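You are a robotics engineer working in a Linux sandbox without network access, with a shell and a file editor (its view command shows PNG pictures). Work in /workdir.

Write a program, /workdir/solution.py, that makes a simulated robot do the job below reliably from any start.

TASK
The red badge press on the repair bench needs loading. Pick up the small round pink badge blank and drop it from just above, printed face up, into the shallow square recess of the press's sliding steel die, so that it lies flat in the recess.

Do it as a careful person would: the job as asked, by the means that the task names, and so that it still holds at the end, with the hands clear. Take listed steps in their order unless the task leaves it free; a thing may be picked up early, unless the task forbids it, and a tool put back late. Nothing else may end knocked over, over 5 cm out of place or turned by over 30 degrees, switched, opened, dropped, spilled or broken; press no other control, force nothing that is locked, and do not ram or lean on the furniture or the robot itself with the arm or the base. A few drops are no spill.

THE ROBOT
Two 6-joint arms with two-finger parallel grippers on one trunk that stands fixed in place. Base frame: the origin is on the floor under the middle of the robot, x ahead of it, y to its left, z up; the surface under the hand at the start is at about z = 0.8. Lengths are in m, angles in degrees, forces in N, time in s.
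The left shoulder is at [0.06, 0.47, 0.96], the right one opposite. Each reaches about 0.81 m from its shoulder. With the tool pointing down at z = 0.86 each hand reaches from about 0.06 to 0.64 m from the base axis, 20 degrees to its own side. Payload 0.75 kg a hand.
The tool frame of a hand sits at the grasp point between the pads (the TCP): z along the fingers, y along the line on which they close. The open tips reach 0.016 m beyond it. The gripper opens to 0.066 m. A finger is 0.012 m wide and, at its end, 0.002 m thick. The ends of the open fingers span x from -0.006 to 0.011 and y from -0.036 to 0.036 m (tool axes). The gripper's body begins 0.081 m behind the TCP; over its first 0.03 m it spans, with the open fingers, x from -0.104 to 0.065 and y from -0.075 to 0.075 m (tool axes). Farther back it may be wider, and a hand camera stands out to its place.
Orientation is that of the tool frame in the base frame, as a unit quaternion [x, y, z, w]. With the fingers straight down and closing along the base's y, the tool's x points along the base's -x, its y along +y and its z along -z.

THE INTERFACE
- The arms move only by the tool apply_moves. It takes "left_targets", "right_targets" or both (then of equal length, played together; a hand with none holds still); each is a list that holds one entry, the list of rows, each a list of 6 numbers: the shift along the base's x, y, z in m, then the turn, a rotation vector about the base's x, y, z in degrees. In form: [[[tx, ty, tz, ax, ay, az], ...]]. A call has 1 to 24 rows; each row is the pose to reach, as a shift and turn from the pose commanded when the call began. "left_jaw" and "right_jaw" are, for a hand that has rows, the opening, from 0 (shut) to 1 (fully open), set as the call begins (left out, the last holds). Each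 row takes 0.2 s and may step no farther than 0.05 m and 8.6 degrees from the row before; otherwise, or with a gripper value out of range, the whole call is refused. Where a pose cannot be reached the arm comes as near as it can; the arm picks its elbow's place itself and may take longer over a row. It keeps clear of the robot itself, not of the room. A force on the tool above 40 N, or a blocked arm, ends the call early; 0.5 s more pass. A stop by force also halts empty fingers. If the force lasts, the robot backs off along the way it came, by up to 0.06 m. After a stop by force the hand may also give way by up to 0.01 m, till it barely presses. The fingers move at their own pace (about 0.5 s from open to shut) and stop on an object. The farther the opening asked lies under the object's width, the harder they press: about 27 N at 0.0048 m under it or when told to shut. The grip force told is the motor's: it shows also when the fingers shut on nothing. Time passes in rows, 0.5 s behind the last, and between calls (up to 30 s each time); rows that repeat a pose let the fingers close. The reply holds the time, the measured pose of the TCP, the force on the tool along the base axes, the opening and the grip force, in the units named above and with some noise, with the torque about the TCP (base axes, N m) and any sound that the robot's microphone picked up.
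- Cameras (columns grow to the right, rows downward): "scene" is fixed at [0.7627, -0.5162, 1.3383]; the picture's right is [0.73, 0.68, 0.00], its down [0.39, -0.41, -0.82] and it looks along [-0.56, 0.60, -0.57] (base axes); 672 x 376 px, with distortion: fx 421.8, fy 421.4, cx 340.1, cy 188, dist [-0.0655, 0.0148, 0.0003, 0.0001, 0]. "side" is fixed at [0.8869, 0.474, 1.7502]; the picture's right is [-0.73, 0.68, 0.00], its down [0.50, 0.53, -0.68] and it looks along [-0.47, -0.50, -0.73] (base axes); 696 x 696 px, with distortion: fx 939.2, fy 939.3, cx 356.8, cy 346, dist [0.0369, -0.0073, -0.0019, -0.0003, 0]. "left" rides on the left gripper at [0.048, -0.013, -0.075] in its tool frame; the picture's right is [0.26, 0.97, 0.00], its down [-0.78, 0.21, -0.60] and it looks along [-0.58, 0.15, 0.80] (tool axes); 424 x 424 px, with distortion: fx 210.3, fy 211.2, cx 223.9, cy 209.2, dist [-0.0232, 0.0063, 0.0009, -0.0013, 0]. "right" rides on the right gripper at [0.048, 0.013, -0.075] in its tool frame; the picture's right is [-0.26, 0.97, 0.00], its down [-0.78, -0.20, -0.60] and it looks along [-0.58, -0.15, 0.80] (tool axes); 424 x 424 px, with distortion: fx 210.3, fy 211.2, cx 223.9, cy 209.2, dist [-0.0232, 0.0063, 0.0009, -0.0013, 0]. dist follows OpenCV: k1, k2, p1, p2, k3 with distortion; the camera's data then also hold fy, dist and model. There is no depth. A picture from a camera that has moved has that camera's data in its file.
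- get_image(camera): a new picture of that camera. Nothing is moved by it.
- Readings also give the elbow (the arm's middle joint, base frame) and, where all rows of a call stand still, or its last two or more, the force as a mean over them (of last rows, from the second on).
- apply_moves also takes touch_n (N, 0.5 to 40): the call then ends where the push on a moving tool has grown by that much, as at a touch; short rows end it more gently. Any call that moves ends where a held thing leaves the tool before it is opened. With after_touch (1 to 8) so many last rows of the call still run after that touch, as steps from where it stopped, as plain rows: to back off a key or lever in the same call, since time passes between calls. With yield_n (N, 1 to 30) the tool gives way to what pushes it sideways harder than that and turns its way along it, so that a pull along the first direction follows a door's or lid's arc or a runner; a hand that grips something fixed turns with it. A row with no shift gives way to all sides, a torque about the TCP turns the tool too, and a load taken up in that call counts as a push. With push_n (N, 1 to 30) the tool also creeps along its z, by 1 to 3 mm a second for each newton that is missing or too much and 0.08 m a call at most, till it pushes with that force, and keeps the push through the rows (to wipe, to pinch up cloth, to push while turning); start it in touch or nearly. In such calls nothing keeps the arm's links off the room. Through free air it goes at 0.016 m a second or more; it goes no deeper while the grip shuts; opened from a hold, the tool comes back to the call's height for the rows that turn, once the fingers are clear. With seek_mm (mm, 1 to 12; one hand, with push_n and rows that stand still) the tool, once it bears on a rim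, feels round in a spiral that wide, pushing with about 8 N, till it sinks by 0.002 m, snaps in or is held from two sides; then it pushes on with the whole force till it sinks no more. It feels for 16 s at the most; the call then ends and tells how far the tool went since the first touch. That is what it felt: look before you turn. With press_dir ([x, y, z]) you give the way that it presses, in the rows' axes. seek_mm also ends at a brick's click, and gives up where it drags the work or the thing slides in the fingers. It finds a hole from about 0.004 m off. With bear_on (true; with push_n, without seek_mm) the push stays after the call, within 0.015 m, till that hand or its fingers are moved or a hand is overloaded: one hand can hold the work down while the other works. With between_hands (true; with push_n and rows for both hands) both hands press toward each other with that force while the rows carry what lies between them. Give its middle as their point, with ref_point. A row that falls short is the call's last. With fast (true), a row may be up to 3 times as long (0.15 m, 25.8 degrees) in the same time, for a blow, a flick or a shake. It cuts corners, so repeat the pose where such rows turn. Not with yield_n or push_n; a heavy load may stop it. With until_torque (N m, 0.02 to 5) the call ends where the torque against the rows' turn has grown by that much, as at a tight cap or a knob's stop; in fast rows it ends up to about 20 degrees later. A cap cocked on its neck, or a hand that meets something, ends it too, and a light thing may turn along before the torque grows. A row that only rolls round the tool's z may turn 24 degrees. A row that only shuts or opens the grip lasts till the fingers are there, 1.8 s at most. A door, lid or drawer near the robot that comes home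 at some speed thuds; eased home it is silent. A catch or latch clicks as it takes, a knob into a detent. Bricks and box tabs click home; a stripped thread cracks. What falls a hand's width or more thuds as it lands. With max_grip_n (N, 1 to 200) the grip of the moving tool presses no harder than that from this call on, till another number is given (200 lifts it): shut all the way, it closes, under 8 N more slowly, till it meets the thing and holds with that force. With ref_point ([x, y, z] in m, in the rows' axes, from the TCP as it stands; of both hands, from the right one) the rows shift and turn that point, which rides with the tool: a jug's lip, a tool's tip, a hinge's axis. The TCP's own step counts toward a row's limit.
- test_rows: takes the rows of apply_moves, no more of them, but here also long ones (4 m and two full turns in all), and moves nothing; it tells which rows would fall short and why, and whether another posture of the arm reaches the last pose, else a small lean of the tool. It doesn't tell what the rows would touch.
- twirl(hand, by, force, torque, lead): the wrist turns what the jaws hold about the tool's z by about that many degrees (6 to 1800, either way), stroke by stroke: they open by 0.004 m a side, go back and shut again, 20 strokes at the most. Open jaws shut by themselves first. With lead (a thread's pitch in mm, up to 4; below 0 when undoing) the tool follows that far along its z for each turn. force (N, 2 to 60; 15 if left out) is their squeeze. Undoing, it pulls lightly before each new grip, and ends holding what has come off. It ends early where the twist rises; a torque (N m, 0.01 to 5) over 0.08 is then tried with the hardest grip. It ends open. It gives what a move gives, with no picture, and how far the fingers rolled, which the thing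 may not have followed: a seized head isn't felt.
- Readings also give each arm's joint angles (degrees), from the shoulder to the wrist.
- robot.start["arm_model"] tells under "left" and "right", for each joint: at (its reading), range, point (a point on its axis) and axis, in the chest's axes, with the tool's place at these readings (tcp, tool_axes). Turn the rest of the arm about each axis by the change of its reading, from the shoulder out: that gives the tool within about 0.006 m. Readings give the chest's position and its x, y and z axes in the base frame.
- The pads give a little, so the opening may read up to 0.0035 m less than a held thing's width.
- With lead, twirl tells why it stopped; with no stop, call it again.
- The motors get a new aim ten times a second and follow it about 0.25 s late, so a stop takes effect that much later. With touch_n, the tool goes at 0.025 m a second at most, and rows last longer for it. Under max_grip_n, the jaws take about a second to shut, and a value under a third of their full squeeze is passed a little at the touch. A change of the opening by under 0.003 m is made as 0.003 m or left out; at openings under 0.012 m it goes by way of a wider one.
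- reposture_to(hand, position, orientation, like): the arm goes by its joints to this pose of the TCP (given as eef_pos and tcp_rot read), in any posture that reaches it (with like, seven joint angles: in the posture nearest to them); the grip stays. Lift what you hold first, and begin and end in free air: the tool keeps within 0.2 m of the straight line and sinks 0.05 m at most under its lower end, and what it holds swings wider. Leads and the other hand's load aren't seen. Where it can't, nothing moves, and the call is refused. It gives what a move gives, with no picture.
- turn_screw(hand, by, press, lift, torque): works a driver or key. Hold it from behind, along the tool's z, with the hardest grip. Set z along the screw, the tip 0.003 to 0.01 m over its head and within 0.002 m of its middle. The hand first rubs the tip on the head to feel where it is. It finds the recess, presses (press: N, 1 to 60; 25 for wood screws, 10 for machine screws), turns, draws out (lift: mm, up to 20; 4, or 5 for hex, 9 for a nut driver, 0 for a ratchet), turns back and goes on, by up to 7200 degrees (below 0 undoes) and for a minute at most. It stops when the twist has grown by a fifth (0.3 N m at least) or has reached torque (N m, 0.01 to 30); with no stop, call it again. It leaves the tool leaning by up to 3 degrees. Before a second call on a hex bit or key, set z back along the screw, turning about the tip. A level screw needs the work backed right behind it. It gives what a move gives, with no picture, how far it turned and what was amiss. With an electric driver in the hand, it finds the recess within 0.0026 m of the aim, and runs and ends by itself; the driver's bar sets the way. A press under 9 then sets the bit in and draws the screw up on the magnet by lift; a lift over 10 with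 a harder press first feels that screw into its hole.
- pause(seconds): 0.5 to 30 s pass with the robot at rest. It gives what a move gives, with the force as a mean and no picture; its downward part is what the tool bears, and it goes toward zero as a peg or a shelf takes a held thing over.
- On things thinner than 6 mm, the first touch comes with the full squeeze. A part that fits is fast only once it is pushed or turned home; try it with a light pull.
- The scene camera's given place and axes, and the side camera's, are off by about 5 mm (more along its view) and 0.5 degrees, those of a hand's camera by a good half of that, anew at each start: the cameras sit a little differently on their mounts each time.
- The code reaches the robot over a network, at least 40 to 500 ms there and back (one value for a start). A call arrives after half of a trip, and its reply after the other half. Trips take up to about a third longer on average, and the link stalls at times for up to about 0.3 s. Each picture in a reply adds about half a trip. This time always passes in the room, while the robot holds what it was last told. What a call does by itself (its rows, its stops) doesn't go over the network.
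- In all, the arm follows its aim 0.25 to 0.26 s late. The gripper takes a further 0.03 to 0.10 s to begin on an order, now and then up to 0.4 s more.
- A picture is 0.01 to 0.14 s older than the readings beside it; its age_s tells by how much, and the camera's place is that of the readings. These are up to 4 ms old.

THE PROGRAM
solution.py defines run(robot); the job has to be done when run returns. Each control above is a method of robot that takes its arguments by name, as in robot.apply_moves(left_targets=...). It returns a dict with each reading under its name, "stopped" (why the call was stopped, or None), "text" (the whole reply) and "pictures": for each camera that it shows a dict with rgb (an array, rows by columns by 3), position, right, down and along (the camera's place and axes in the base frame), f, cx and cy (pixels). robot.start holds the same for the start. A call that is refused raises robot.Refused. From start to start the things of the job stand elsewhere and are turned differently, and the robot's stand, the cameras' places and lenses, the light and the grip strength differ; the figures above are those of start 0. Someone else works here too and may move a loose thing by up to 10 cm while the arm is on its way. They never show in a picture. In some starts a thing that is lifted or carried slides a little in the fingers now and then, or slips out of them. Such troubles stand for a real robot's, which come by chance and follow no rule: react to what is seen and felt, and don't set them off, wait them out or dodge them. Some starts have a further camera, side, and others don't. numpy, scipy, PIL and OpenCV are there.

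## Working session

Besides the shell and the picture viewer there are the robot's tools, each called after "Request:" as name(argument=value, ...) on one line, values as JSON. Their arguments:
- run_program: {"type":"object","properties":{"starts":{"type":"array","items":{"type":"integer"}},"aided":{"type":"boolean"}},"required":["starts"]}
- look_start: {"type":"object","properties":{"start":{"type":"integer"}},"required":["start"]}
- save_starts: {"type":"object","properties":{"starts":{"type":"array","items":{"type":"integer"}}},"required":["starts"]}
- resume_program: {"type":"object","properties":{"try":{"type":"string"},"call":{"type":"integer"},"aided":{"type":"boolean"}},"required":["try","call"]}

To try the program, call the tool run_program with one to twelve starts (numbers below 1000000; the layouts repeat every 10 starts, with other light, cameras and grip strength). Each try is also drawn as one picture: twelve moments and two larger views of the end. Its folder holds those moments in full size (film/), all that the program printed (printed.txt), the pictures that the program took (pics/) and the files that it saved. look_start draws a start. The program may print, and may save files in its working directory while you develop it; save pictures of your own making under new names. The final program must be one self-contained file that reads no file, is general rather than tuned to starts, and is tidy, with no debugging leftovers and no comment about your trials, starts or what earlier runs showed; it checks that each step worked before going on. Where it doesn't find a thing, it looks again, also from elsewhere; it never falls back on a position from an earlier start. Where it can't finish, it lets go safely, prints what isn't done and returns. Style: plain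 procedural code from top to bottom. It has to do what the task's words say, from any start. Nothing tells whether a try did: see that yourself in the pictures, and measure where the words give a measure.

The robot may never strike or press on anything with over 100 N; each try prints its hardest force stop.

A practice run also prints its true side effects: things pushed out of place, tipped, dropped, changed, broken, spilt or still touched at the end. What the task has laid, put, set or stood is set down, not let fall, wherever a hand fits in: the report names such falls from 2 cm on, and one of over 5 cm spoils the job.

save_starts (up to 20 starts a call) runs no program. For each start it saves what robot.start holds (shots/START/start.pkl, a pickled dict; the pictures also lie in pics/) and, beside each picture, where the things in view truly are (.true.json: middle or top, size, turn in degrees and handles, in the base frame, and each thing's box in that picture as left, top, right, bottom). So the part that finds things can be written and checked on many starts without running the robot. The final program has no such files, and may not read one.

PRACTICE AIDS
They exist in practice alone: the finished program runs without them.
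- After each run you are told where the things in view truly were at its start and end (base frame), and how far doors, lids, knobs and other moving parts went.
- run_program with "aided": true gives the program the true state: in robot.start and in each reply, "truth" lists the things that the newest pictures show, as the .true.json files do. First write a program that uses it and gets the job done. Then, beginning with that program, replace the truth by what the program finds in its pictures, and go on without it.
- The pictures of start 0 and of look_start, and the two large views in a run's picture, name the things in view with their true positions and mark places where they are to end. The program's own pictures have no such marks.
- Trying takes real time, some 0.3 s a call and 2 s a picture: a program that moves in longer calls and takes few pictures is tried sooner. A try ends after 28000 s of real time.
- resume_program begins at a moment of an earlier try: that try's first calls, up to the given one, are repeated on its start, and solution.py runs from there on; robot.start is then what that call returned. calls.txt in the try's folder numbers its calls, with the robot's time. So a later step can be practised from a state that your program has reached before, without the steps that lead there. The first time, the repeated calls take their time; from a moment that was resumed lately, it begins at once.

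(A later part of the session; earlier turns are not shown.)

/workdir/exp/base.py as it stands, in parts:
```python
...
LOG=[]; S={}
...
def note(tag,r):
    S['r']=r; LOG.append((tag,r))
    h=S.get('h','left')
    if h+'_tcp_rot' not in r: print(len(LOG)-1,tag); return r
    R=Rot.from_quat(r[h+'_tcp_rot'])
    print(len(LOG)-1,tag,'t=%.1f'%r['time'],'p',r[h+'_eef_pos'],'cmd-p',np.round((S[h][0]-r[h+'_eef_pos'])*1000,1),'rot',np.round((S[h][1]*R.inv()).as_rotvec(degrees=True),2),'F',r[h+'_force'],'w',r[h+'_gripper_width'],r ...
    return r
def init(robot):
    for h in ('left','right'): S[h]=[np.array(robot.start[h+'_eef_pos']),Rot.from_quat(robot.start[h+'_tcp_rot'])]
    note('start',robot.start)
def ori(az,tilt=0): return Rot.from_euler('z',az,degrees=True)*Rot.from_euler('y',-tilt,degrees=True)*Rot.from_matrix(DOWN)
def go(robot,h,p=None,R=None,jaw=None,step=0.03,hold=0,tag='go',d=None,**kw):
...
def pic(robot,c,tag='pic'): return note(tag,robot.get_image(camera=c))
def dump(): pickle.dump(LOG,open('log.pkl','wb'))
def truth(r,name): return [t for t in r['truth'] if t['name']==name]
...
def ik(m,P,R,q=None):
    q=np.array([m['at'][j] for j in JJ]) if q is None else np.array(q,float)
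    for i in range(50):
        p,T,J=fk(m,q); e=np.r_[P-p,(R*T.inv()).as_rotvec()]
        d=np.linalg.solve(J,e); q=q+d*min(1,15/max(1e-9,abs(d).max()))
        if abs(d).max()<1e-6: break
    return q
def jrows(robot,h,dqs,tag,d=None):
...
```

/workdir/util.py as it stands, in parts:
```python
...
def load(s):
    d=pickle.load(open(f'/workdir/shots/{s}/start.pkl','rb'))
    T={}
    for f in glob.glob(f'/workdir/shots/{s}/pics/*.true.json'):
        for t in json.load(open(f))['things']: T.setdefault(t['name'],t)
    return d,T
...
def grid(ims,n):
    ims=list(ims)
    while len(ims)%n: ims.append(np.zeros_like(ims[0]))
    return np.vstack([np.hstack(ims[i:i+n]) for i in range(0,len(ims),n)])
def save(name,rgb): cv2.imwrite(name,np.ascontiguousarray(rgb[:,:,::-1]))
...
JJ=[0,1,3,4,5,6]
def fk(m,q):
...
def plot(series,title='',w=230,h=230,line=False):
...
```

```bash
cd /workdir; cat > exp/e3.py <<'E'
def run(robot):
  try:
    init(robot)
    c=np.array(truth(robot.start,'badge press die cup')[0]['top'])
    go(robot,'right',[0.32,-0.3,0.93],ori(0))
    p=S['left'][0]
    go(robot,'left',[0.2,p[1],p[2]],ori(0))
    go(robot,'left',[0.24,c[1]-0.06,0.92])
    go(robot,'left',c+[0,0,0.055],jaw=0.6,hold=3)
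    m=robot.start['arm_model']['left']
    C=[]
    for j,st,n in ((0,0.05,16),(1,0.1,20),(2,0.1,18),(4,0.1,14)):
        for s in [-1]*n+[1]*(2*n)+[-1]*n:
            d=np.zeros(6); d[j]=s*st
            jrows(robot,'left',[d],'j%d'%j); C.append((len(LOG)-1,j,ik(m,*S['left'])))
        for i in range(3):
            note('pause',robot.pause(seconds=2)); C.append((len(LOG)-1,j,ik(m,*S['left'])))
    pickle.dump(C,open('c.pkl','wb'))
    print('\n'*3000)
  finally: dump()
E
cat exp/base.py exp/e3.py > solution.py
```

```text
(no output)
```

Request:
run_program(starts=[0], aided=true)

```text
start 0: the program ran to its end; ended at 249 s after 288 calls; force stops 0; side effects: none; picture: runs/005_start0/film.png
truly, at the start (base frame, m): badge blank middle [0.47, -0.202, 0.802], turned 85.0 degrees; badge press die cup top [0.41, 0.11, 0.837], turned 0.0 degrees; badge press ram middle [0.41, 0.225, 0.9], slid to 0.0 (shut 0.0, open 0.029); badge press die middle [0.41, 0.105, 0.829], slid to 0.0 (shut 0.0, open 0.115); badge press lever middle [0.41, 0.189, 1.139], turned to -0.0 degrees (shut 0.0, open 55.0); badge press middle [0.41, 0.19, 0.895], turned 0.0 degrees; flat batteries tray middle [0.56, 0.095, 0.808], turned -90.0 degrees; battery tester bay spring middle [0.545, -0.046, 0.827], slid to -0.0 (shut 0.0, open 0.003); solder reel middle [0.56, 0.23, 0.813], turned -90.0 degrees; battery tester test button middle [0.57, -0.084, 0.829], slid to -0.0 (shut 0.0, open 0.002); battery tester middle [0.585, -0.065, 0.816], turned -90.0 degrees; brass tip cleaner middle [0.67, 0.21, 0.815], turned -90.0 degrees; battery middle [0.69, 0.101, 0.811], turned -90.0 degrees; battery middle [0.69, 0.067, 0.811], turned -90.0 degrees; pedal board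 middle [0.58, 0.37, 0.81], turned -95.0 degrees; battery middle [0.69, 0.033, 0.811], turned -90.0 degrees
truly, at the end (base frame, m): badge blank middle [0.47, -0.202, 0.802], turned 85.0 degrees; badge press die cup top [0.41, 0.11, 0.837], turned 0.0 degrees; badge press die middle [0.41, 0.105, 0.829], slid to 0.0 (shut 0.0, open 0.115); badge press ram middle [0.41, 0.225, 0.9], slid to 0.0 (shut 0.0, open 0.029); badge press middle [0.41, 0.19, 0.895], turned 0.0 degrees; flat batteries tray middle [0.56, 0.095, 0.808], turned -90.0 degrees; solder reel middle [0.56, 0.23, 0.813], turned -90.0 degrees; battery tester bay spring middle [0.545, -0.046, 0.827], slid to -0.0 (shut 0.0, open 0.003); badge press lever middle [0.41, 0.189, 1.139], turned to -0.0 degrees (shut 0.0, open 55.0); battery tester test button middle [0.57, -0.084, 0.829], slid to -0.0 (shut 0.0, open 0.002); battery tester middle [0.585, -0.065, 0.816], turned -90.0 degrees; brass tip cleaner middle [0.67, 0.21, 0.815], turned -90.0 degrees; battery middle [0.69, 0.101, 0.811], turned -90.0 degrees; battery middle [0.69, 0.067, 0.811], turned -90.0 degrees; battery tray middle [0.69, 0.05, 0.807], turned -90.0 degrees; battery middle [0.69, 0.033, 0.811], turned -90.0 degrees
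truly, parts that move: badge press ram slides from 0 (shut) to 29 (open) mm: 0 at the start, 0 to 0 on the way, 0 at the end; badge press die slides from 0 (shut) to 115 (open) mm: 0 at the start, 0 to 0 on the way, 0 at the end; badge press lever turns from 0 (shut) to 55 (open) degrees: -0 at the start, -0 to -0 on the way, -0 at the end; battery tester bay spring slides from 0 (shut) to 3 (open) mm: -0 at the start, -0 to -0 on the way, -0 at the end; battery tester test button slides from 0 (shut) to 2 (open) mm: -0 at the start, -0 to -0 on the way, -0 at the end
```

```bash
cd /workdir; cat > an2.py <<'E'
from util import *
import sys
D=sys.argv[1]
L=pickle.load(open(D+'/log.pkl','rb')); C=pickle.load(open(D+'/c.pkl','rb'))
m=L[0][1]['arm_model']['left']
def qmeas(r):
    q0=np.array(r['left_joint angles'])[JJ]; p,T,J=fk(m,q0)
    A=np.vstack([J[:3]/0.00006,J[3:]/0.0007,np.eye(6)/0.03]); b=np.r_[(r['left_eef_pos']-p)/0.00006,(Rot.from_quat(r['left_tcp_rot'])*T.inv()).as_rotvec()/0.0007,np.zeros(6)]
    return q0+np.linalg.lstsq(A,b,rcond=None)[0]
Q=np.array([qmeas(L[i][1]) for i,j,c in C]); QC=np.array([c for i,j,c in C]); Jn=np.array([j for i,j,c in C])
a=[plot((QC[Jn==j,j],Q[Jn==j,j]),'j%d'%j,350,350,True) for j in (0,1,2,4)]
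t=np.arange(len(Q))
b=[plot([(t,Q[:,j]),(t,QC[:,j])],'j%d'%j,700,220) for j in range(6)]
save('m_a.png',np.vstack([np.hstack(a),grid(b,2)]))
E
python3 an2.py runs/005_start0
```

```text
(no output)
```

View /workdir/m_a.png

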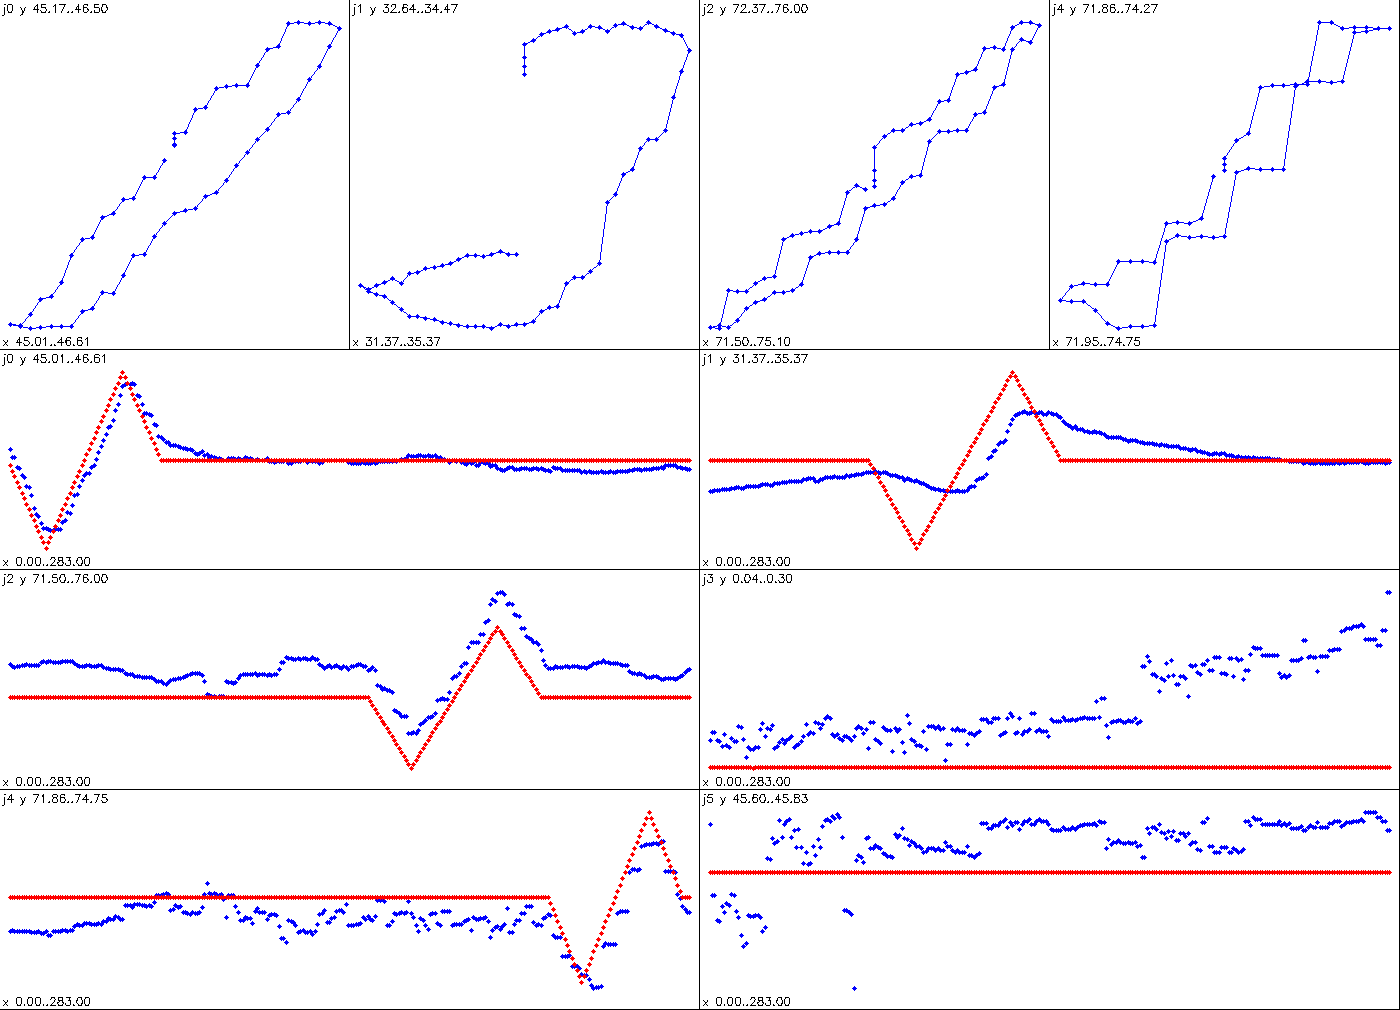

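```bash
cd /workdir; cat > an3.py <<'E'
from util import *
L=pickle.load(open('runs/003_start7/log.pkl','rb'))
p=L[7][1]['pictures']['left']
uv=lambda X,Y:(80+(X+.5)/5-.5,30+(Y+.5)/5-.5)
K=np.array([[p['f'],0,p['cx']],[0,p['fy'],p['cy']],[0,0,1]])
O=np.array([[-1,-1,0],[-1,1,0],[1,-1,0],[1,1,0]])*0.0205
I=np.array([uv(543,419),uv(896,527),uv(482,746),uv(783,826)])
ok,rv,tv=cv2.solvePnP(O.astype(float),I,K,p['dist'],flags=cv2.SOLVEPNP_IPPE)
R=Rot.from_rotvec(rv.ravel()).as_matrix(); C=-R.T@tv.ravel()
R0=np.array([p['right'],p['down'],p['along']])
print(C,p['position']-[0.41,0.16,0.84],Rot.from_matrix(R.T@R0).as_rotvec(degrees=True))
def bp(X,Y,z):
    n=cv2.undistortPoints(np.array([[uv(X,Y)]]),K,p['dist']).ravel(); d=R.T@np.r_[n,1]
    return (C+d*(z-C[2])/d[2])*1000
for nm,X,Y,z in [('die nl',443,255,-.001),('die nr',1040,445,-.001),('die fl',376,795,-.001),('die fr',845,920,-.001),('rail a',342,80,-.016),('rail b',334,155,-.016),('rail c',1249,400,-.016),('rail d',1249,472,-.016),('far rail',318,745,-.016),('far rail',305,787,-.016),('far rail',1035,932,-.016),('far rail',1035,975,-.016),('base l',280,5,-.023),('base l',265,380,-.023),('base far',245,893,-.023),('base far',1060,1090,-.023),('base near',1125,0,-.023),('tab',175,378,-.008),('tab',405,455,-.008),('tab',380,632,-.008),('knob',32,530,.022),('knob',185,545,.022),('knob',100,478,.022)]: print(nm,bp(X,Y,z).round(1))
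ims=[]
for D in ('runs/004_start0','runs/004_start4'):
    L=pickle.load(open(D+'/log.pkl','rb'))
    v=[r['pictures'] for t,r in L if t=='view']; f=[r['pictures'] for t,r in L if t.startswith('finger')]
    ims+=[list(x.values())[0]['rgb'] for x in (v[1],v[6],f[1])]
save('m_a.png',grid(ims,3))
E
python3 an3.py
```

```text
[-0.0463 -0.0076  0.123 ] [-0.0503 -0.0123  0.117 ] [-0.3995  2.6349  1.8141]
die nl [-32.6 -33.4  -1. ]
die nr [-33.3  32.8  -1. ]
die fl [ 32.2 -33.1  -1. ]
die fr [33.5 34.3 -1. ]
rail a [-43.9 -49.1 -16. ]
rail b [-37.  -49.3 -16. ]
rail c [-44.   59.9 -16. ]
rail d [-36.6  64.4 -16. ]
far rail [ 35.7 -45.3 -16. ]
far rail [ 43.3 -46.6 -16. ]
far rail [ 36.5  70.1 -16. ]
far rail [ 44.6  74.  -16. ]
base l [-48.5 -58.2 -23. ]
base l [-10.2 -57.7 -23. ]
base far [ 71.2 -56.9 -23. ]
base far [ 73.4  95.3 -23. ]
base near [-74.8  28.9 -23. ]
tab [-11.3 -62.5  -8. ]
tab [-10.2 -36.2  -8. ]
tab [ 12.4 -36.6  -8. ]
knob [ -1.9 -62.9  22. ]
knob [ -4.5 -48.9  22. ]
knob [ -8.6 -56.5  22. ]
```

View /workdir/m_a.png

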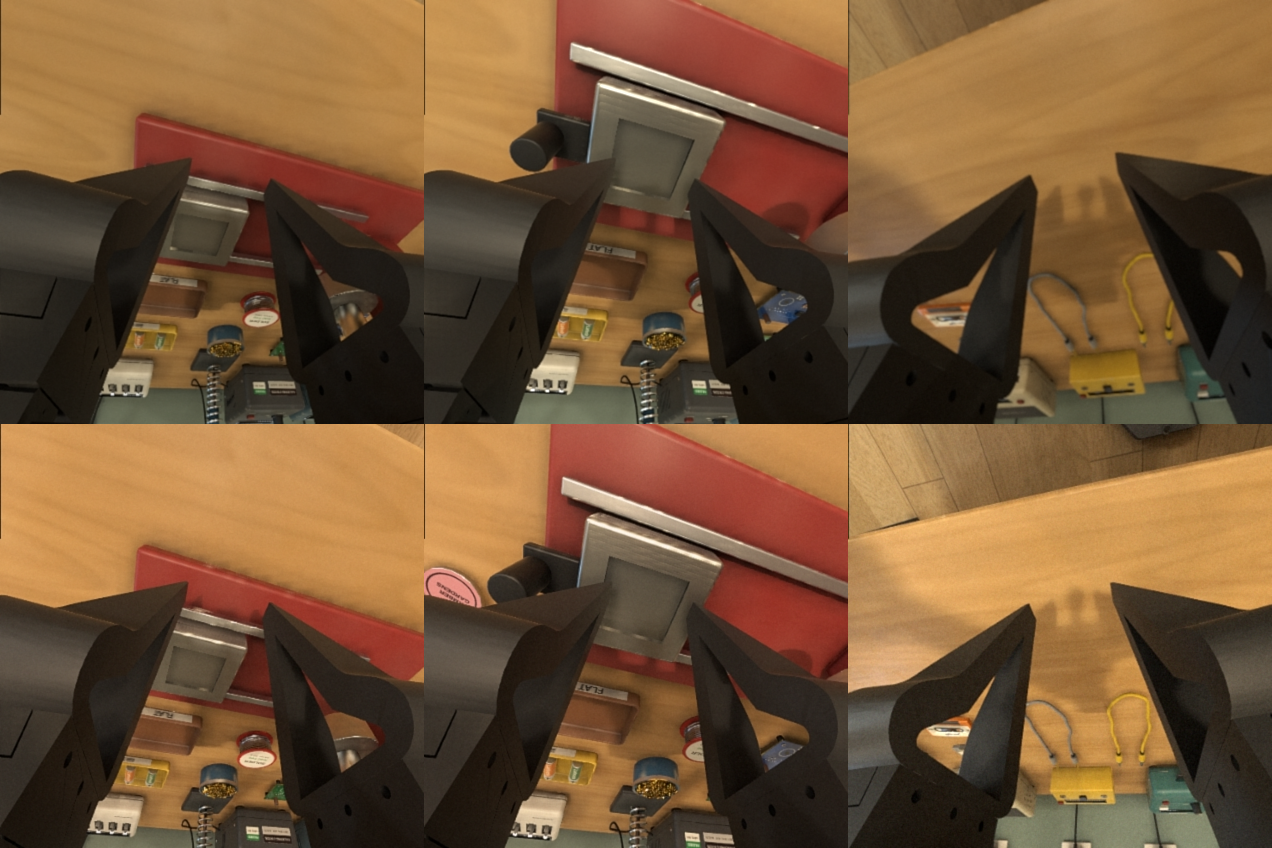

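```bash
cd /workdir; python3 -c "
from util import *
L=pickle.load(open('runs/004_start4/log.pkl','rb'))
f=[r['pictures'] for t,r in L if t.startswith('finger')]
print([ (r['right_gripper_width'],r['left_gripper_width']) for t,r in L if t.startswith('jaw')])
ims=[]
for i in (0,3,5,8):
    im=list(f[i].values())[0]['rgb'][135:245,140:315]
    im=(255*(im/255.)**0.6).astype(np.uint8)
    ims.append(cv2.resize(im,None,fx=4,fy=4,interpolation=cv2.INTER_CUBIC))
save('m_a.png',grid(ims,2))
"
```

```text
[(0.066, 0.066), (0.04, 0.066), (0.02, 0.066), (0.0, 0.066), (0.066, 0.066), (0.066, 0.066), (0.066, 0.04), (0.066, 0.02), (0.066, 0.0), (0.066, 0.066)]
```

View /workdir/m_a.png

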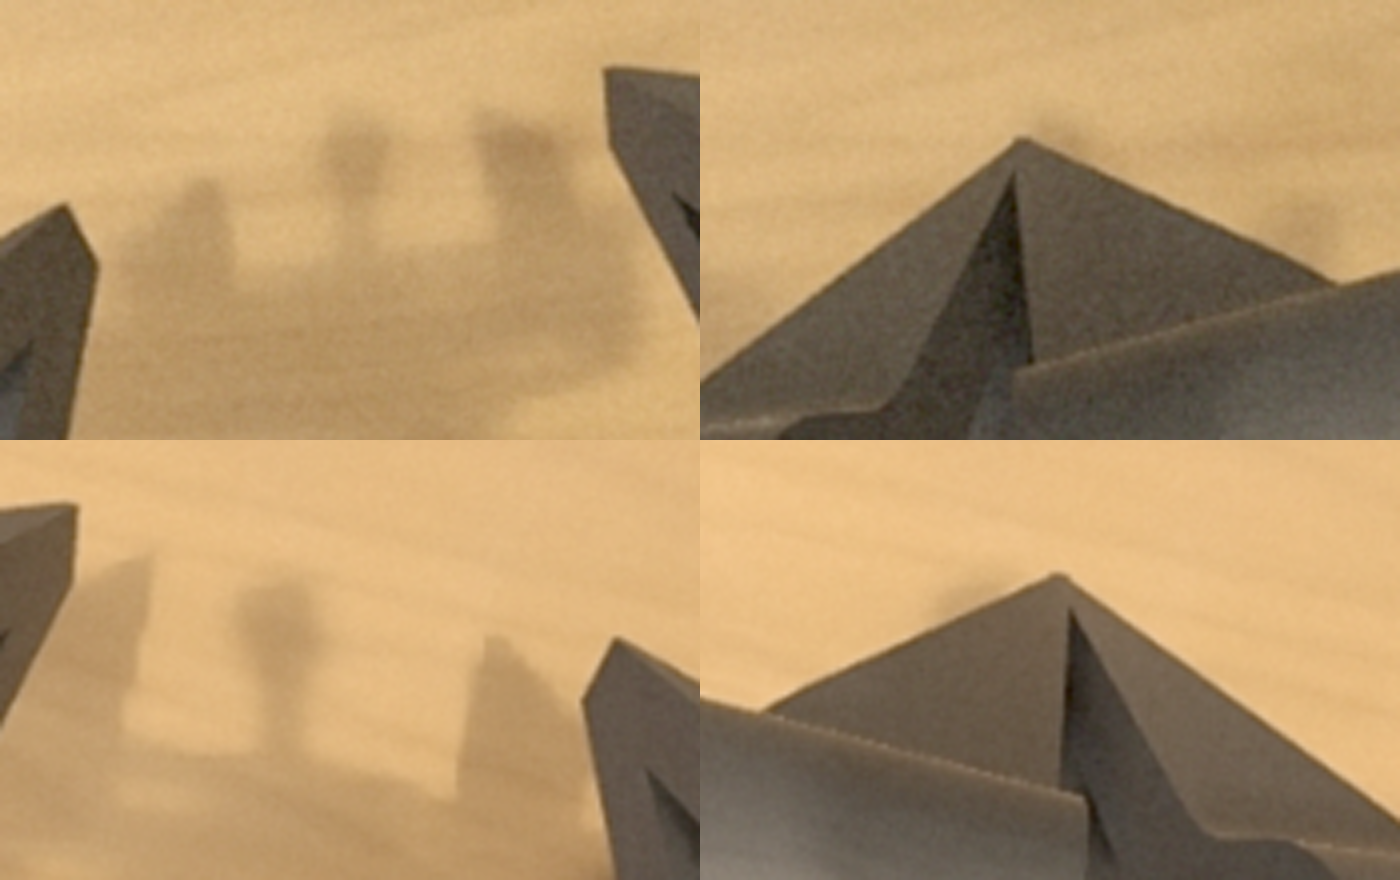

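```bash
cd /workdir; cat > vis0.py <<'E'
from util import *
from scipy.ndimage import gaussian_filter1d
from scipy.optimize import least_squares
def pix(pic,q):
    x,y=q[...,0]/q[...,2],q[...,1]/q[...,2]
    k1,k2,p1,p2,k3=pic['dist']
    r2=x*x+y*y; g=1+r2*(k1+r2*(k2+r2*k3))
    return np.stack([pic['f']*(x*g+2*p1*x*y+p2*(r2+2*x*x))+pic['cx'],pic['fy']*(y*g+p1*(r2+2*y*y)+2*p2*x*y)+pic['cy']],-1)
def measure(pic,q,t,mix,span,ridge=False,sig=0.9):
    uv=pix(pic,q); d=pix(pic,q+1e-4*t)-uv; d/=np.linalg.norm(d,axis=1,keepdims=True)
    n=np.c_[-d[:,1],d[:,0]]
    s=np.arange(-span-3,span+3.01,0.25); a=np.arange(-2,2.1,1.)
    g=(uv[:,None,None]+s[None,:,None,None]*n[:,None,None]+a[None,None,:,None]*d[:,None,None]).astype(np.float32)
    im=pic['rgb'].astype(np.float32)
    v=cv2.remap(im,g[...,0].reshape(len(uv),-1),g[...,1].reshape(len(uv),-1),cv2.INTER_CUBIC,borderMode=cv2.BORDER_REPLICATE).reshape(len(uv),len(s),len(a),3).mean(2)
    v=np.einsum('nsc,nc->ns',v,mix)
    r=gaussian_filter1d(v,sig*4,axis=1,order=2 if ridge else 1,mode='nearest')*(16 if ridge else 4)
    k=np.argmax(np.where(abs(s)<=span,r*np.exp(-0.5*(s/span)**2),-1e9),1); i=np.arange(len(uv))
    for _ in range(4): k=np.clip(k+(r[i,k+1]>r[i,k])*1-(r[i,k-1]>r[i,k])*1,1,len(s)-2)
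    A,B,C=r[i,k-1],r[i,k],r[i,k+1]
    off=s[k]+0.25*np.clip(0.5*(A-C)/np.minimum(A-2*B+C,-1e-9),-1,1)
    h,w=im.shape[:2]
    ok=(B>=A)&(B>=C)&(abs(off)<span)&(uv[:,0]>6)&(uv[:,1]>6)&(uv[:,0]<w-7)&(uv[:,1]<h-7)&(q[:,2]>0.02)
    return uv+off[:,None]*n,n,B*ok
MOUNT={'left':(np.array([0.048,-0.013,-0.075]),None),'right':(np.array([0.048,0.013,-0.075]),None)}
E
cat > an4.py <<'E'
from vis0 import *
# nominal mount from readings
for h in ('left','right'):
    A=[];B=[]
    for s in range(20):
        d,T=load(s); p=d['pictures'][h]; R=Rot.from_quat(d[h+'_tcp_rot']).as_matrix()
        A.append(R.T@(p['position']-d[h+'_eef_pos'])); B.append(np.array([p['right'],p['down'],p['along']])@R)
    print(h,np.mean(A,0),np.std(A,0)); print(np.mean(B,0),np.std(B,0).max()); MOUNT[h]=(np.mean(A,0),Rot.from_matrix(np.mean(B,0)).as_matrix())
    print({(load(s)[0]['pictures'][h]['f'],load(s)[0]['pictures'][h]['cx'],tuple(load(s)[0]['pictures'][h]['dist'])) for s in range(20)})
def finger(g,w):
    x1,y1,ax,ay,x0,bx,y2,zt=g
    P=[];T=[];M=[];I=[]
    for s in (-1,1):
        for t in np.arange(0.003,0.028,0.002):
            P.append([x1+ax*t,s*(w+y1+ay*t),zt-t]); T.append([-s*ax,-ay,s]); I.append(0)
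            P.append([x0-bx*t,s*(w+y2),zt-t]); T.append([-s*bx,0,-s]); I.append(2)
        for t in (0.3,0.5,0.7):
            P.append([x1+(x0-x1)*t,s*(w+y2),zt]); T.append([-s,0,0]); I.append(1)
    return np.array(P),np.array(T),np.array(I)
obs=[]
for D in ('runs/004_start0','runs/004_start4'):
    L=pickle.load(open(D+'/log.pkl','rb'))
    for i,(t,r) in enumerate(L):
        if t.startswith('finger'):
            h=list(r['pictures'])[0]; w=L[i-1][1][h+'_gripper_width']
            if w>0.035: obs.append(((D,h),h,r['pictures'][h],w/2))
for s in range(1,20):
    d,T=load(s)
    if s!=4: obs.append(((s,'right'),'right',d['pictures']['right'],0.033)); obs.append(((s,'left'),'left',d['pictures']['left'],0.033))
keys=list(dict.fromkeys(o[0] for o in obs))
def cam(h,x,P,vec=False):
    R=Rot.from_rotvec(x[3:]).as_matrix()@MOUNT[h][1]
    return P@R.T if vec else (P-MOUNT[h][0]-x[:3])@R.T
g=np.array([0.006,0.002,0.35,0.35,-0.004,0.35,0,0.016]); X=np.zeros((len(keys),6))
for span in (16,10,6,3,2,2):
    ms=[]
    for k,h,p,w in obs:
        P,T,I=finger(g,w); x=X[keys.index(k)]
        ms.append(measure(p,cam(h,x,P),cam(h,x,T,True),np.tile([1.,0,0],(len(P),1)),span))
    def res(z):
        g=np.r_[z[:7],0.016]; X=z[7:].reshape(-1,6); out=[]
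        for (k,h,p,w),(m,n,B) in zip(obs,ms):
            P,T,I=finger(g,w); e=((pix(p,cam(h,X[keys.index(k)],P))-m)*n).sum(1)*(B>8)
            c=max(0.4,span/6); out.append(np.sign(e)*np.sqrt(np.log1p((e/c)**2))*c/0.4)
        return np.concatenate(out+[(X/np.r_[[0.0017]*3,[0.003]*3]).ravel()])
    r=least_squares(res,np.r_[g[:7],X.ravel()],x_scale=np.r_[[.001,.001,.05,.05,.001,.05,.001],np.tile([.001]*3+[.005]*3,len(keys))],max_nfev=6)
    g=np.r_[r.x[:7],0.016]; X=r.x[7:].reshape(-1,6); print(span,g,np.median(abs(r.fun))*0.4,np.mean([(m[2]>8).mean() for m in ms]))
print(X.mean(0),X.std(0),abs(X).max(0))
ims=[]
for j in (0,1,4,7,13,16,21,30):
    k,h,p,w=obs[j]; im=cv2.resize(p['rgb'][110:270,90:360],None,fx=2.5,fy=2.5,interpolation=cv2.INTER_CUBIC)
    for u in pix(p,cam(h,X[keys.index(k)],finger(g,w)[0])): cv2.circle(im,tuple(int(x) for x in (u-[90,110]+.5)*2.5),1,(0,255,0),-1)
    ims.append(im)
save('m_a.png',grid(ims[:6],2))
E
time python3 an4.py
```

```text
left [ 0.0483 -0.013  -0.0746] [0.0008 0.0009 0.0001]
[[ 0.2557  0.9667 -0.0002]
 [-0.776   0.2052 -0.5964]
 [-0.5765  0.1526  0.8027]] 0.0011675772229007555
{(210.3, 223.9, (np.float64(-0.0232), np.float64(0.0063), np.float64(0.0009), np.float64(-0.0013), np.float64(0.0)))}
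right [ 0.0482  0.0128 -0.0746] [0.0003 0.0002 0.0002]
[[-0.2561  0.9666  0.0003]
 [-0.7757 -0.2053 -0.5968]
 [-0.5768 -0.1531  0.8024]] 0.0011135448476219433
{(210.3, 223.9, (np.float64(-0.0232), np.float64(0.0063), np.float64(0.0009), np.float64(-0.0013), np.float64(0.0)))}
16 [ 0.0084 -0.0021  0.223   0.3299 -0.002   0.1386  0.0011  0.016 ] 0.2442087524029736 0.9820402298850573
10 [ 0.0086 -0.0004  0.2305  0.3503 -0.0022  0.1679  0.0007  0.016 ] 0.18689578146984498 0.9637212643678161
6 [ 0.0086  0.      0.2297  0.3453 -0.0021  0.1708  0.0007  0.016 ] 0.17338688994890147 0.975933908045977
3 [ 0.0087  0.0007  0.2251  0.3579 -0.0017  0.1835  0.0005  0.016 ] 0.1415852630339346 0.9691091954022989
2 [ 0.0087  0.0011  0.2206  0.3678 -0.0015  0.1937  0.0004  0.016 ] 0.1122011351485835 0.9665948275862069
2 [ 0.0087  0.0012  0.2197  0.3688 -0.0015  0.1948  0.0004  0.016 ] 0.10770480102631877 0.9647988505747126
[ 0.      0.0002 -0.0012 -0.0007 -0.0004  0.0001] [0.002  0.0018 0.0021 0.0016 0.0023 0.0039] [0.0053 0.0035 0.0061 0.0057 0.0043 0.0081]
real	0m49.065s
user	0m56.238s
sys	0m0.402s
```

View /workdir/m_a.png

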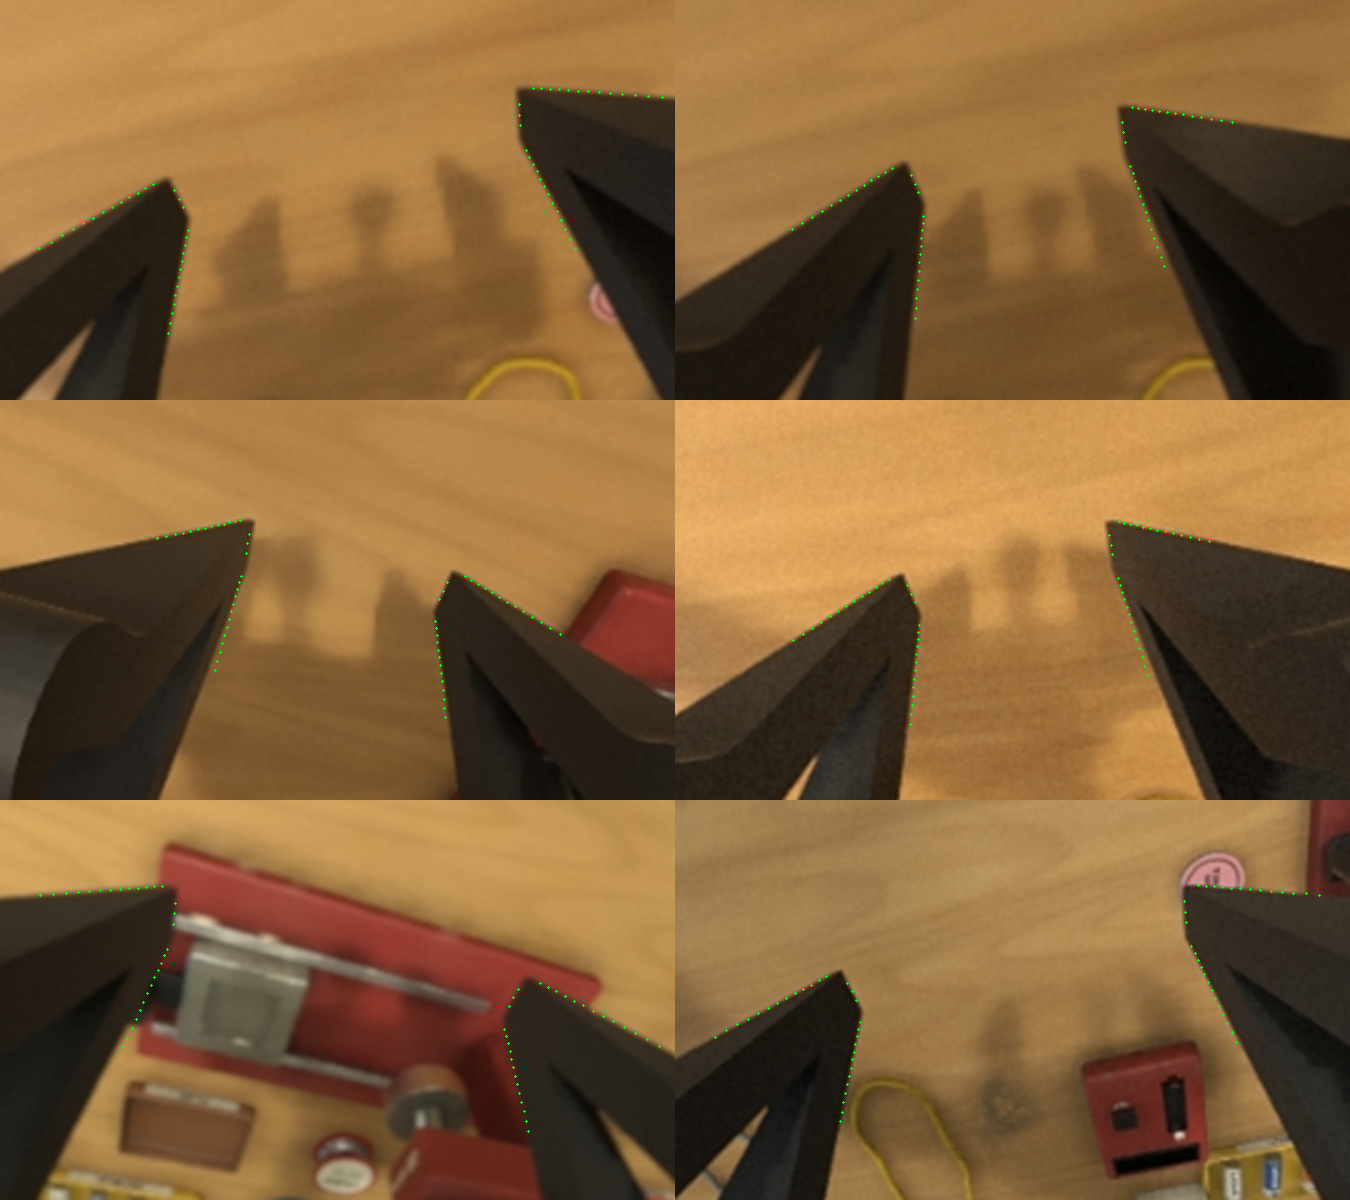

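```bash
cd /workdir; python3 - <<'E'
s=open('an4.py').read()
s=s.replace("x1,y1,ax,ay,x0,bx,y2,zt=g","x1,y1,ax,ay,x0,bx,y2,by,zt=g").replace("P.append([x0-bx*t,s*(w+y2),zt-t]); T.append([-s*bx,0,-s])","P.append([x0-bx*t,s*(w+y2+by*t),zt-t]); T.append([-s*bx,by,-s])")
s=s.replace("[:7]","[:8]").replace("[7:]","[8:]").replace("[.001,.001,.05,.05,.001,.05,.001]","[.001,.001,.05,.05,.001,.05,.001,.05]").replace("g=np.array([0.006,0.002,0.35,0.35,-0.004,0.35,0,0.016])","g=np.array([0.0085,0.002,0.22,0.37,-0.0015,0.3,0,0.05,0.016])").replace("(16,10,6,3,2,2)","(16,10,6,4,4,3,2,2)").replace("    print(h,np.mean(A,0),np.std(A,0)); print(np.mean(B,0),np.std(B,0).max()); ","    ").replace("    print({(load","    ({(load")
open('an4.py','w').write(s)
E
python3 an4.py
cat > an5.py <<'E'
from vis0 import *
names='dh dr rx0 rx1 rz ry0 ry1 bx by bz br cup tabx taby tabz'.split()
g0=np.array([0.034,0.002,0.037,0.045,-0.016,-0.05,0.15,0.075,-0.06,-0.023,0.003,0.0205,0.012,-0.065,-0.008])
G=np.array([0,1.,0]); RG=np.array([-1.,1,0]); LUM=np.array([.3,.5,.2])
def press(g,C):
    dh,dr,rx0,rx1,rz,ry0,ry1,bx,by,bz,br,cup,tabx,taby,tabz=g
    P=[];T=[];M=[];I=[]
    def edge(i,ax,s,a,zt,zb,r,lo,hi,n,mix):
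        o=s*C[ax]-s*a; z=(zt-r) if o<0 else (zb+r); v=np.array([s*C[ax]-(s*a-r),C[2]-z]); d=np.linalg.norm(v); v/=d
        nn=np.array([v[1],-v[0]])*np.sqrt(1-(r/d)**2)+v*r/d
        p=np.zeros((n,3)); p[:,ax]=a-s*r+s*r*nn[0]; p[:,2]=z+r*nn[1]; p[:,1-ax]=np.linspace(lo,hi,n)
        out=np.zeros(3); out[ax]=s
        P.append(p); T.append(np.tile(np.cross([0,0,1],out),(n,1))); M.append(np.tile(mix,(n,1))); I.append([i]*n)
    edge(0,0,-1,-bx,bz,-0.04,br,-0.05,0.14,24,G); edge(1,0,1,bx,bz,-0.04,br,-0.05,0.08,14,G); edge(2,1,-1,by,bz,-0.04,br,-0.066,-0.025,8,G)
    edge(3,0,-1,-rx1,rz,bz,0.0005,-0.045,0.13,26,-G); edge(4,0,1,-rx0,rz,bz,0.0005,-0.045,0.13,26,-G); edge(5,0,1,rx1,rz,bz,0.0005,0.05,0.1,8,-G)
    edge(6,1,-1,ry0,rz,bz,0.0005,-0.042,-0.040,2,-G); edge(7,1,1,ry1,rz,bz,0.0005,-0.042,-0.040,2,-G)
    edge(8,1,1,dh,0,bz,dr,-0.027,0.02,10,-RG); edge(9,1,-1,-dh,0,bz,dr,-0.028,-0.016,4,-G); edge(10,0,1,dh,0,bz,dr,-0.025,0.025,8,-RG)
    for i,(ax,s) in enumerate(((0,-1),(1,-1),(1,1))): edge(11+i,ax,s,s*cup,0,0,0,-0.017,0.017,10,LUM)
    edge(14,0,-1,-tabx,tabz,tabz-0.006,0.0005,-0.056,-0.046,3,np.array([1.,0,0]))
    return np.vstack(P),np.vstack(T),np.vstack(M),np.concatenate(I)
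obs=[]
for D in ('runs/003_start7','runs/004_start0','runs/004_start4'):
    L=pickle.load(open(D+'/log.pkl','rb'))
    c=[t for t in L[0][1]['truth'] if t['name'].endswith('cup')][0]['top']; c=np.array([c[0],c[1],0.84])
    sel=[r for t,r in L if t=='pic'][:2]+[r for t,r in L if t=='view']+[r for t,r in L if t=='deg'][:1]
    for r in sel: obs.append((r['pictures']['left'],c,0.033 if '7' in D else 0.02))
def pose(o,x):
    p,c,w=o; R=np.array([p['right'],p['down'],p['along']]); R=Rot.from_matrix(R).as_matrix()@Rot.from_rotvec(-x[3:]).as_matrix()
    return R,p['position']-c+x[:3]
def free(o,uv):
    m=(o[0]['rgb'].max(2)<75)&(o[0]['rgb'][...,0]<1.8*o[0]['rgb'][...,1].astype(float)); m[:150]=0
    m=cv2.dilate(cv2.morphologyEx(m.astype(np.uint8),cv2.MORPH_OPEN,np.ones((5,5))),np.ones((11,11)))
    u=np.clip(uv,0,423).astype(int); return m[u[:,1],u[:,0]]==0
X=np.zeros((len(obs),6)); g=g0.copy()
def meas(o,x,span):
    R,C=pose(o,x); P,T,M,I=press(g,C); m,n,B=measure(o[0],(P-C)@R.T,T@R.T,M,span); return m,n,B*free(o,m)
def err(o,x,g,ms):
    R,C=pose(o,x); P,T,M,I=press(g,C); return ((pix(o[0],(P-C)@R.T)-ms[0])*ms[1]).sum(1)*(ms[2]>2)
rob=lambda e,c:np.sign(e)*np.sqrt(np.log1p((e/c)**2))
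for i,o in enumerate(obs):
    for span in (22,16,10,6,4,3):
        ms=meas(o,X[i],span); X[i]=least_squares(lambda x:np.r_[rob(err(o,x,g,ms),span/5),x/np.r_[[.005]*3,[.04]*3]],X[i],x_scale=np.r_[[.001]*3,[.01]*3]).x
from scipy.sparse import lil_matrix
for span in (4,3,2,2):
    MS=[meas(o,x,span) for o,x in zip(obs,X)]; n=len(g); N=len(MS[0][0])
    sd=np.full(n,0.003); sd[7]=1e-5
    f=lambda z:np.concatenate([rob(err(o,x,z[:n],ms),0.4) for o,x,ms in zip(obs,z[n:].reshape(-1,6),MS)]+[(z[:n]-g0)/sd])
    r=least_squares(f,np.r_[g,X.ravel()],x_scale=np.r_[[.001]*n,np.tile([.001]*3+[.01]*3,len(obs))],max_nfev=10)
    g=r.x[:n]; X=r.x[n:].reshape(-1,6)
print(dict(zip(names,(g*1000).round(2).tolist())))
E=np.array([np.where(ms[2]>2,err(o,x,g,ms),np.nan) for o,x,ms in zip(obs,X,MS)]); I=press(g,np.ones(3))[3]; B=np.array([m[2] for m in MS])
for i in range(15): print(i,'bias %.2f mad %.2f seen %.2f strength %.0f'%(np.nanmedian(E[:,I==i]),np.nanmedian(abs(E[:,I==i])),np.isfinite(E[:,I==i]).mean(),np.median(B[:,I==i][B[:,I==i]>2])))
print(np.c_[X[:,:3]*1000,np.degrees(X[:,3:])].round(2))
ims=[]
for j in (1,2,4,6,8,17):
    o=obs[j]; im=cv2.resize(o[0]['rgb'][:290,60:400],None,fx=1.5,fy=1.5,interpolation=cv2.INTER_CUBIC); R,C=pose(o,X[j])
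    for u,e in zip(pix(o[0],(press(g,C)[0]-C)@R.T),E[j]):
        if abs(u).max()<2000: cv2.circle(im,tuple(int(x) for x in (u-[60,0]+.5)*1.5),1,(0,255,0) if abs(e)<.6 else (0,0,255),-1)
    ims.append(im)
save('m_a.png',grid(ims,3))
E
time python3 an5.py
```

```text
16 [ 0.0087  0.0027  0.2079  0.4063 -0.0008  0.3609 -0.0001  0.0964  0.016 ] 0.07428779576023525 0.9859913793103449
10 [ 0.0086  0.0027  0.207   0.409  -0.0009  0.3568 -0.0001  0.0962  0.016 ] 0.06246078999380727 0.9788074712643677
6 [ 0.0086  0.0027  0.2079  0.4063 -0.0009  0.3551 -0.0001  0.0955  0.016 ] 0.06076981343979995 0.975933908045977
4 [ 0.0086  0.0026  0.2081  0.4059 -0.0009  0.3541 -0.0001  0.0951  0.016 ] 0.059144506396398414 0.9691091954022989
4 [ 0.0086  0.0026  0.2081  0.4058 -0.0009  0.354  -0.0001  0.0951  0.016 ] 0.05930299285821397 0.9691091954022989
3 [ 0.0086  0.0026  0.208   0.4064 -0.0009  0.3537 -0.0001  0.095   0.016 ] 0.05834643862151221 0.9673132183908045
2 [ 0.0086  0.0026  0.2079  0.4068 -0.0009  0.3535 -0.0001  0.0949  0.016 ] 0.05815543305370685 0.9658764367816092
2 [ 0.0086  0.0026  0.2078  0.4071 -0.0009  0.3535 -0.0001  0.0949  0.016 ] 0.05886077716099789 0.966594827586207
[ 0.      0.0002 -0.0002 -0.     -0.0003 -0.    ] [0.0021 0.0018 0.0022 0.0014 0.001  0.0029] [0.0055 0.004  0.0053 0.003  0.0027 0.0062]
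{'dh': 33.41, 'dr': 1.61, 'rx0': 36.43, 'rx1': 43.71, 'rz': -15.73, 'ry0': -49.47, 'ry1': 148.39, 'bx': 75.0, 'by': -59.88, 'bz': -22.65, 'br': 6.06, 'cup': 20.64, 'tabx': 12.4, 'taby': -65.0, 'tabz': -3.82}
0 bias -0.01 mad 0.08 seen 0.69 strength 14
1 bias 0.02 mad 0.10 seen 0.65 strength 10
2 bias 0.02 mad 0.07 seen 0.81 strength 19
3 bias 0.01 mad 0.18 seen 0.80 strength 39
4 bias -0.02 mad 0.15 seen 0.80 strength 32
5 bias 0.01 mad 0.11 seen 0.22 strength 17
6 bias -0.01 mad 0.19 seen 0.89 strength 46
7 bias 0.02 mad 0.08 seen 0.31 strength 10
8 bias 0.05 mad 0.13 seen 0.67 strength 13
9 bias -0.10 mad 0.24 seen 0.74 strength 32
10 bias -0.05 mad 0.11 seen 0.65 strength 11
11 bias -0.01 mad 0.10 seen 0.73 strength 11
12 bias 0.07 mad 0.13 seen 0.56 strength 10
13 bias -0.04 mad 0.10 seen 0.61 strength 15
14 bias 0.01 mad 0.08 seen 0.61 strength 13
[[ 3.82  6.62  5.19 -1.18  2.64  1.76]
 [ 4.07  7.01  5.03 -1.36  2.54  1.83]
 [-2.04 -6.9   1.3   1.64 -1.15  1.61]
 [-1.36 -5.89  2.28  1.54 -0.81  1.13]
 [-1.47 -6.39  2.22  0.54 -0.88  1.25]
 [-3.66 -5.74  2.3   1.65 -1.1   1.43]
 [-2.14 -7.63  2.89  2.08 -0.55  1.26]
 [-1.41 -7.42  2.6   1.91 -0.54  1.32]
 [-2.08 -6.21  2.8   1.84 -0.53  1.18]
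 [-2.17 -6.45  2.69  1.76 -0.64  1.17]
 [-1.8  -2.81  3.02 -0.96  1.06  2.63]
 [-1.49 -2.83  2.62 -1.11  0.84  2.78]
 [-1.78 -2.36  1.91 -1.53  1.15  2.93]
 [-2.14 -2.22  3.73 -1.08  1.    2.17]
 [-1.94 -2.3   4.29 -0.87  0.95  1.92]
 [-1.46 -2.84  3.8  -1.13  1.01  2.52]
 [-2.   -2.74  3.85 -1.09  0.99  2.63]
 [-1.81 -2.64  3.76 -1.05  0.95  2.62]]
real	1m15.452s
user	1m19.856s
sys	0m0.285s
```

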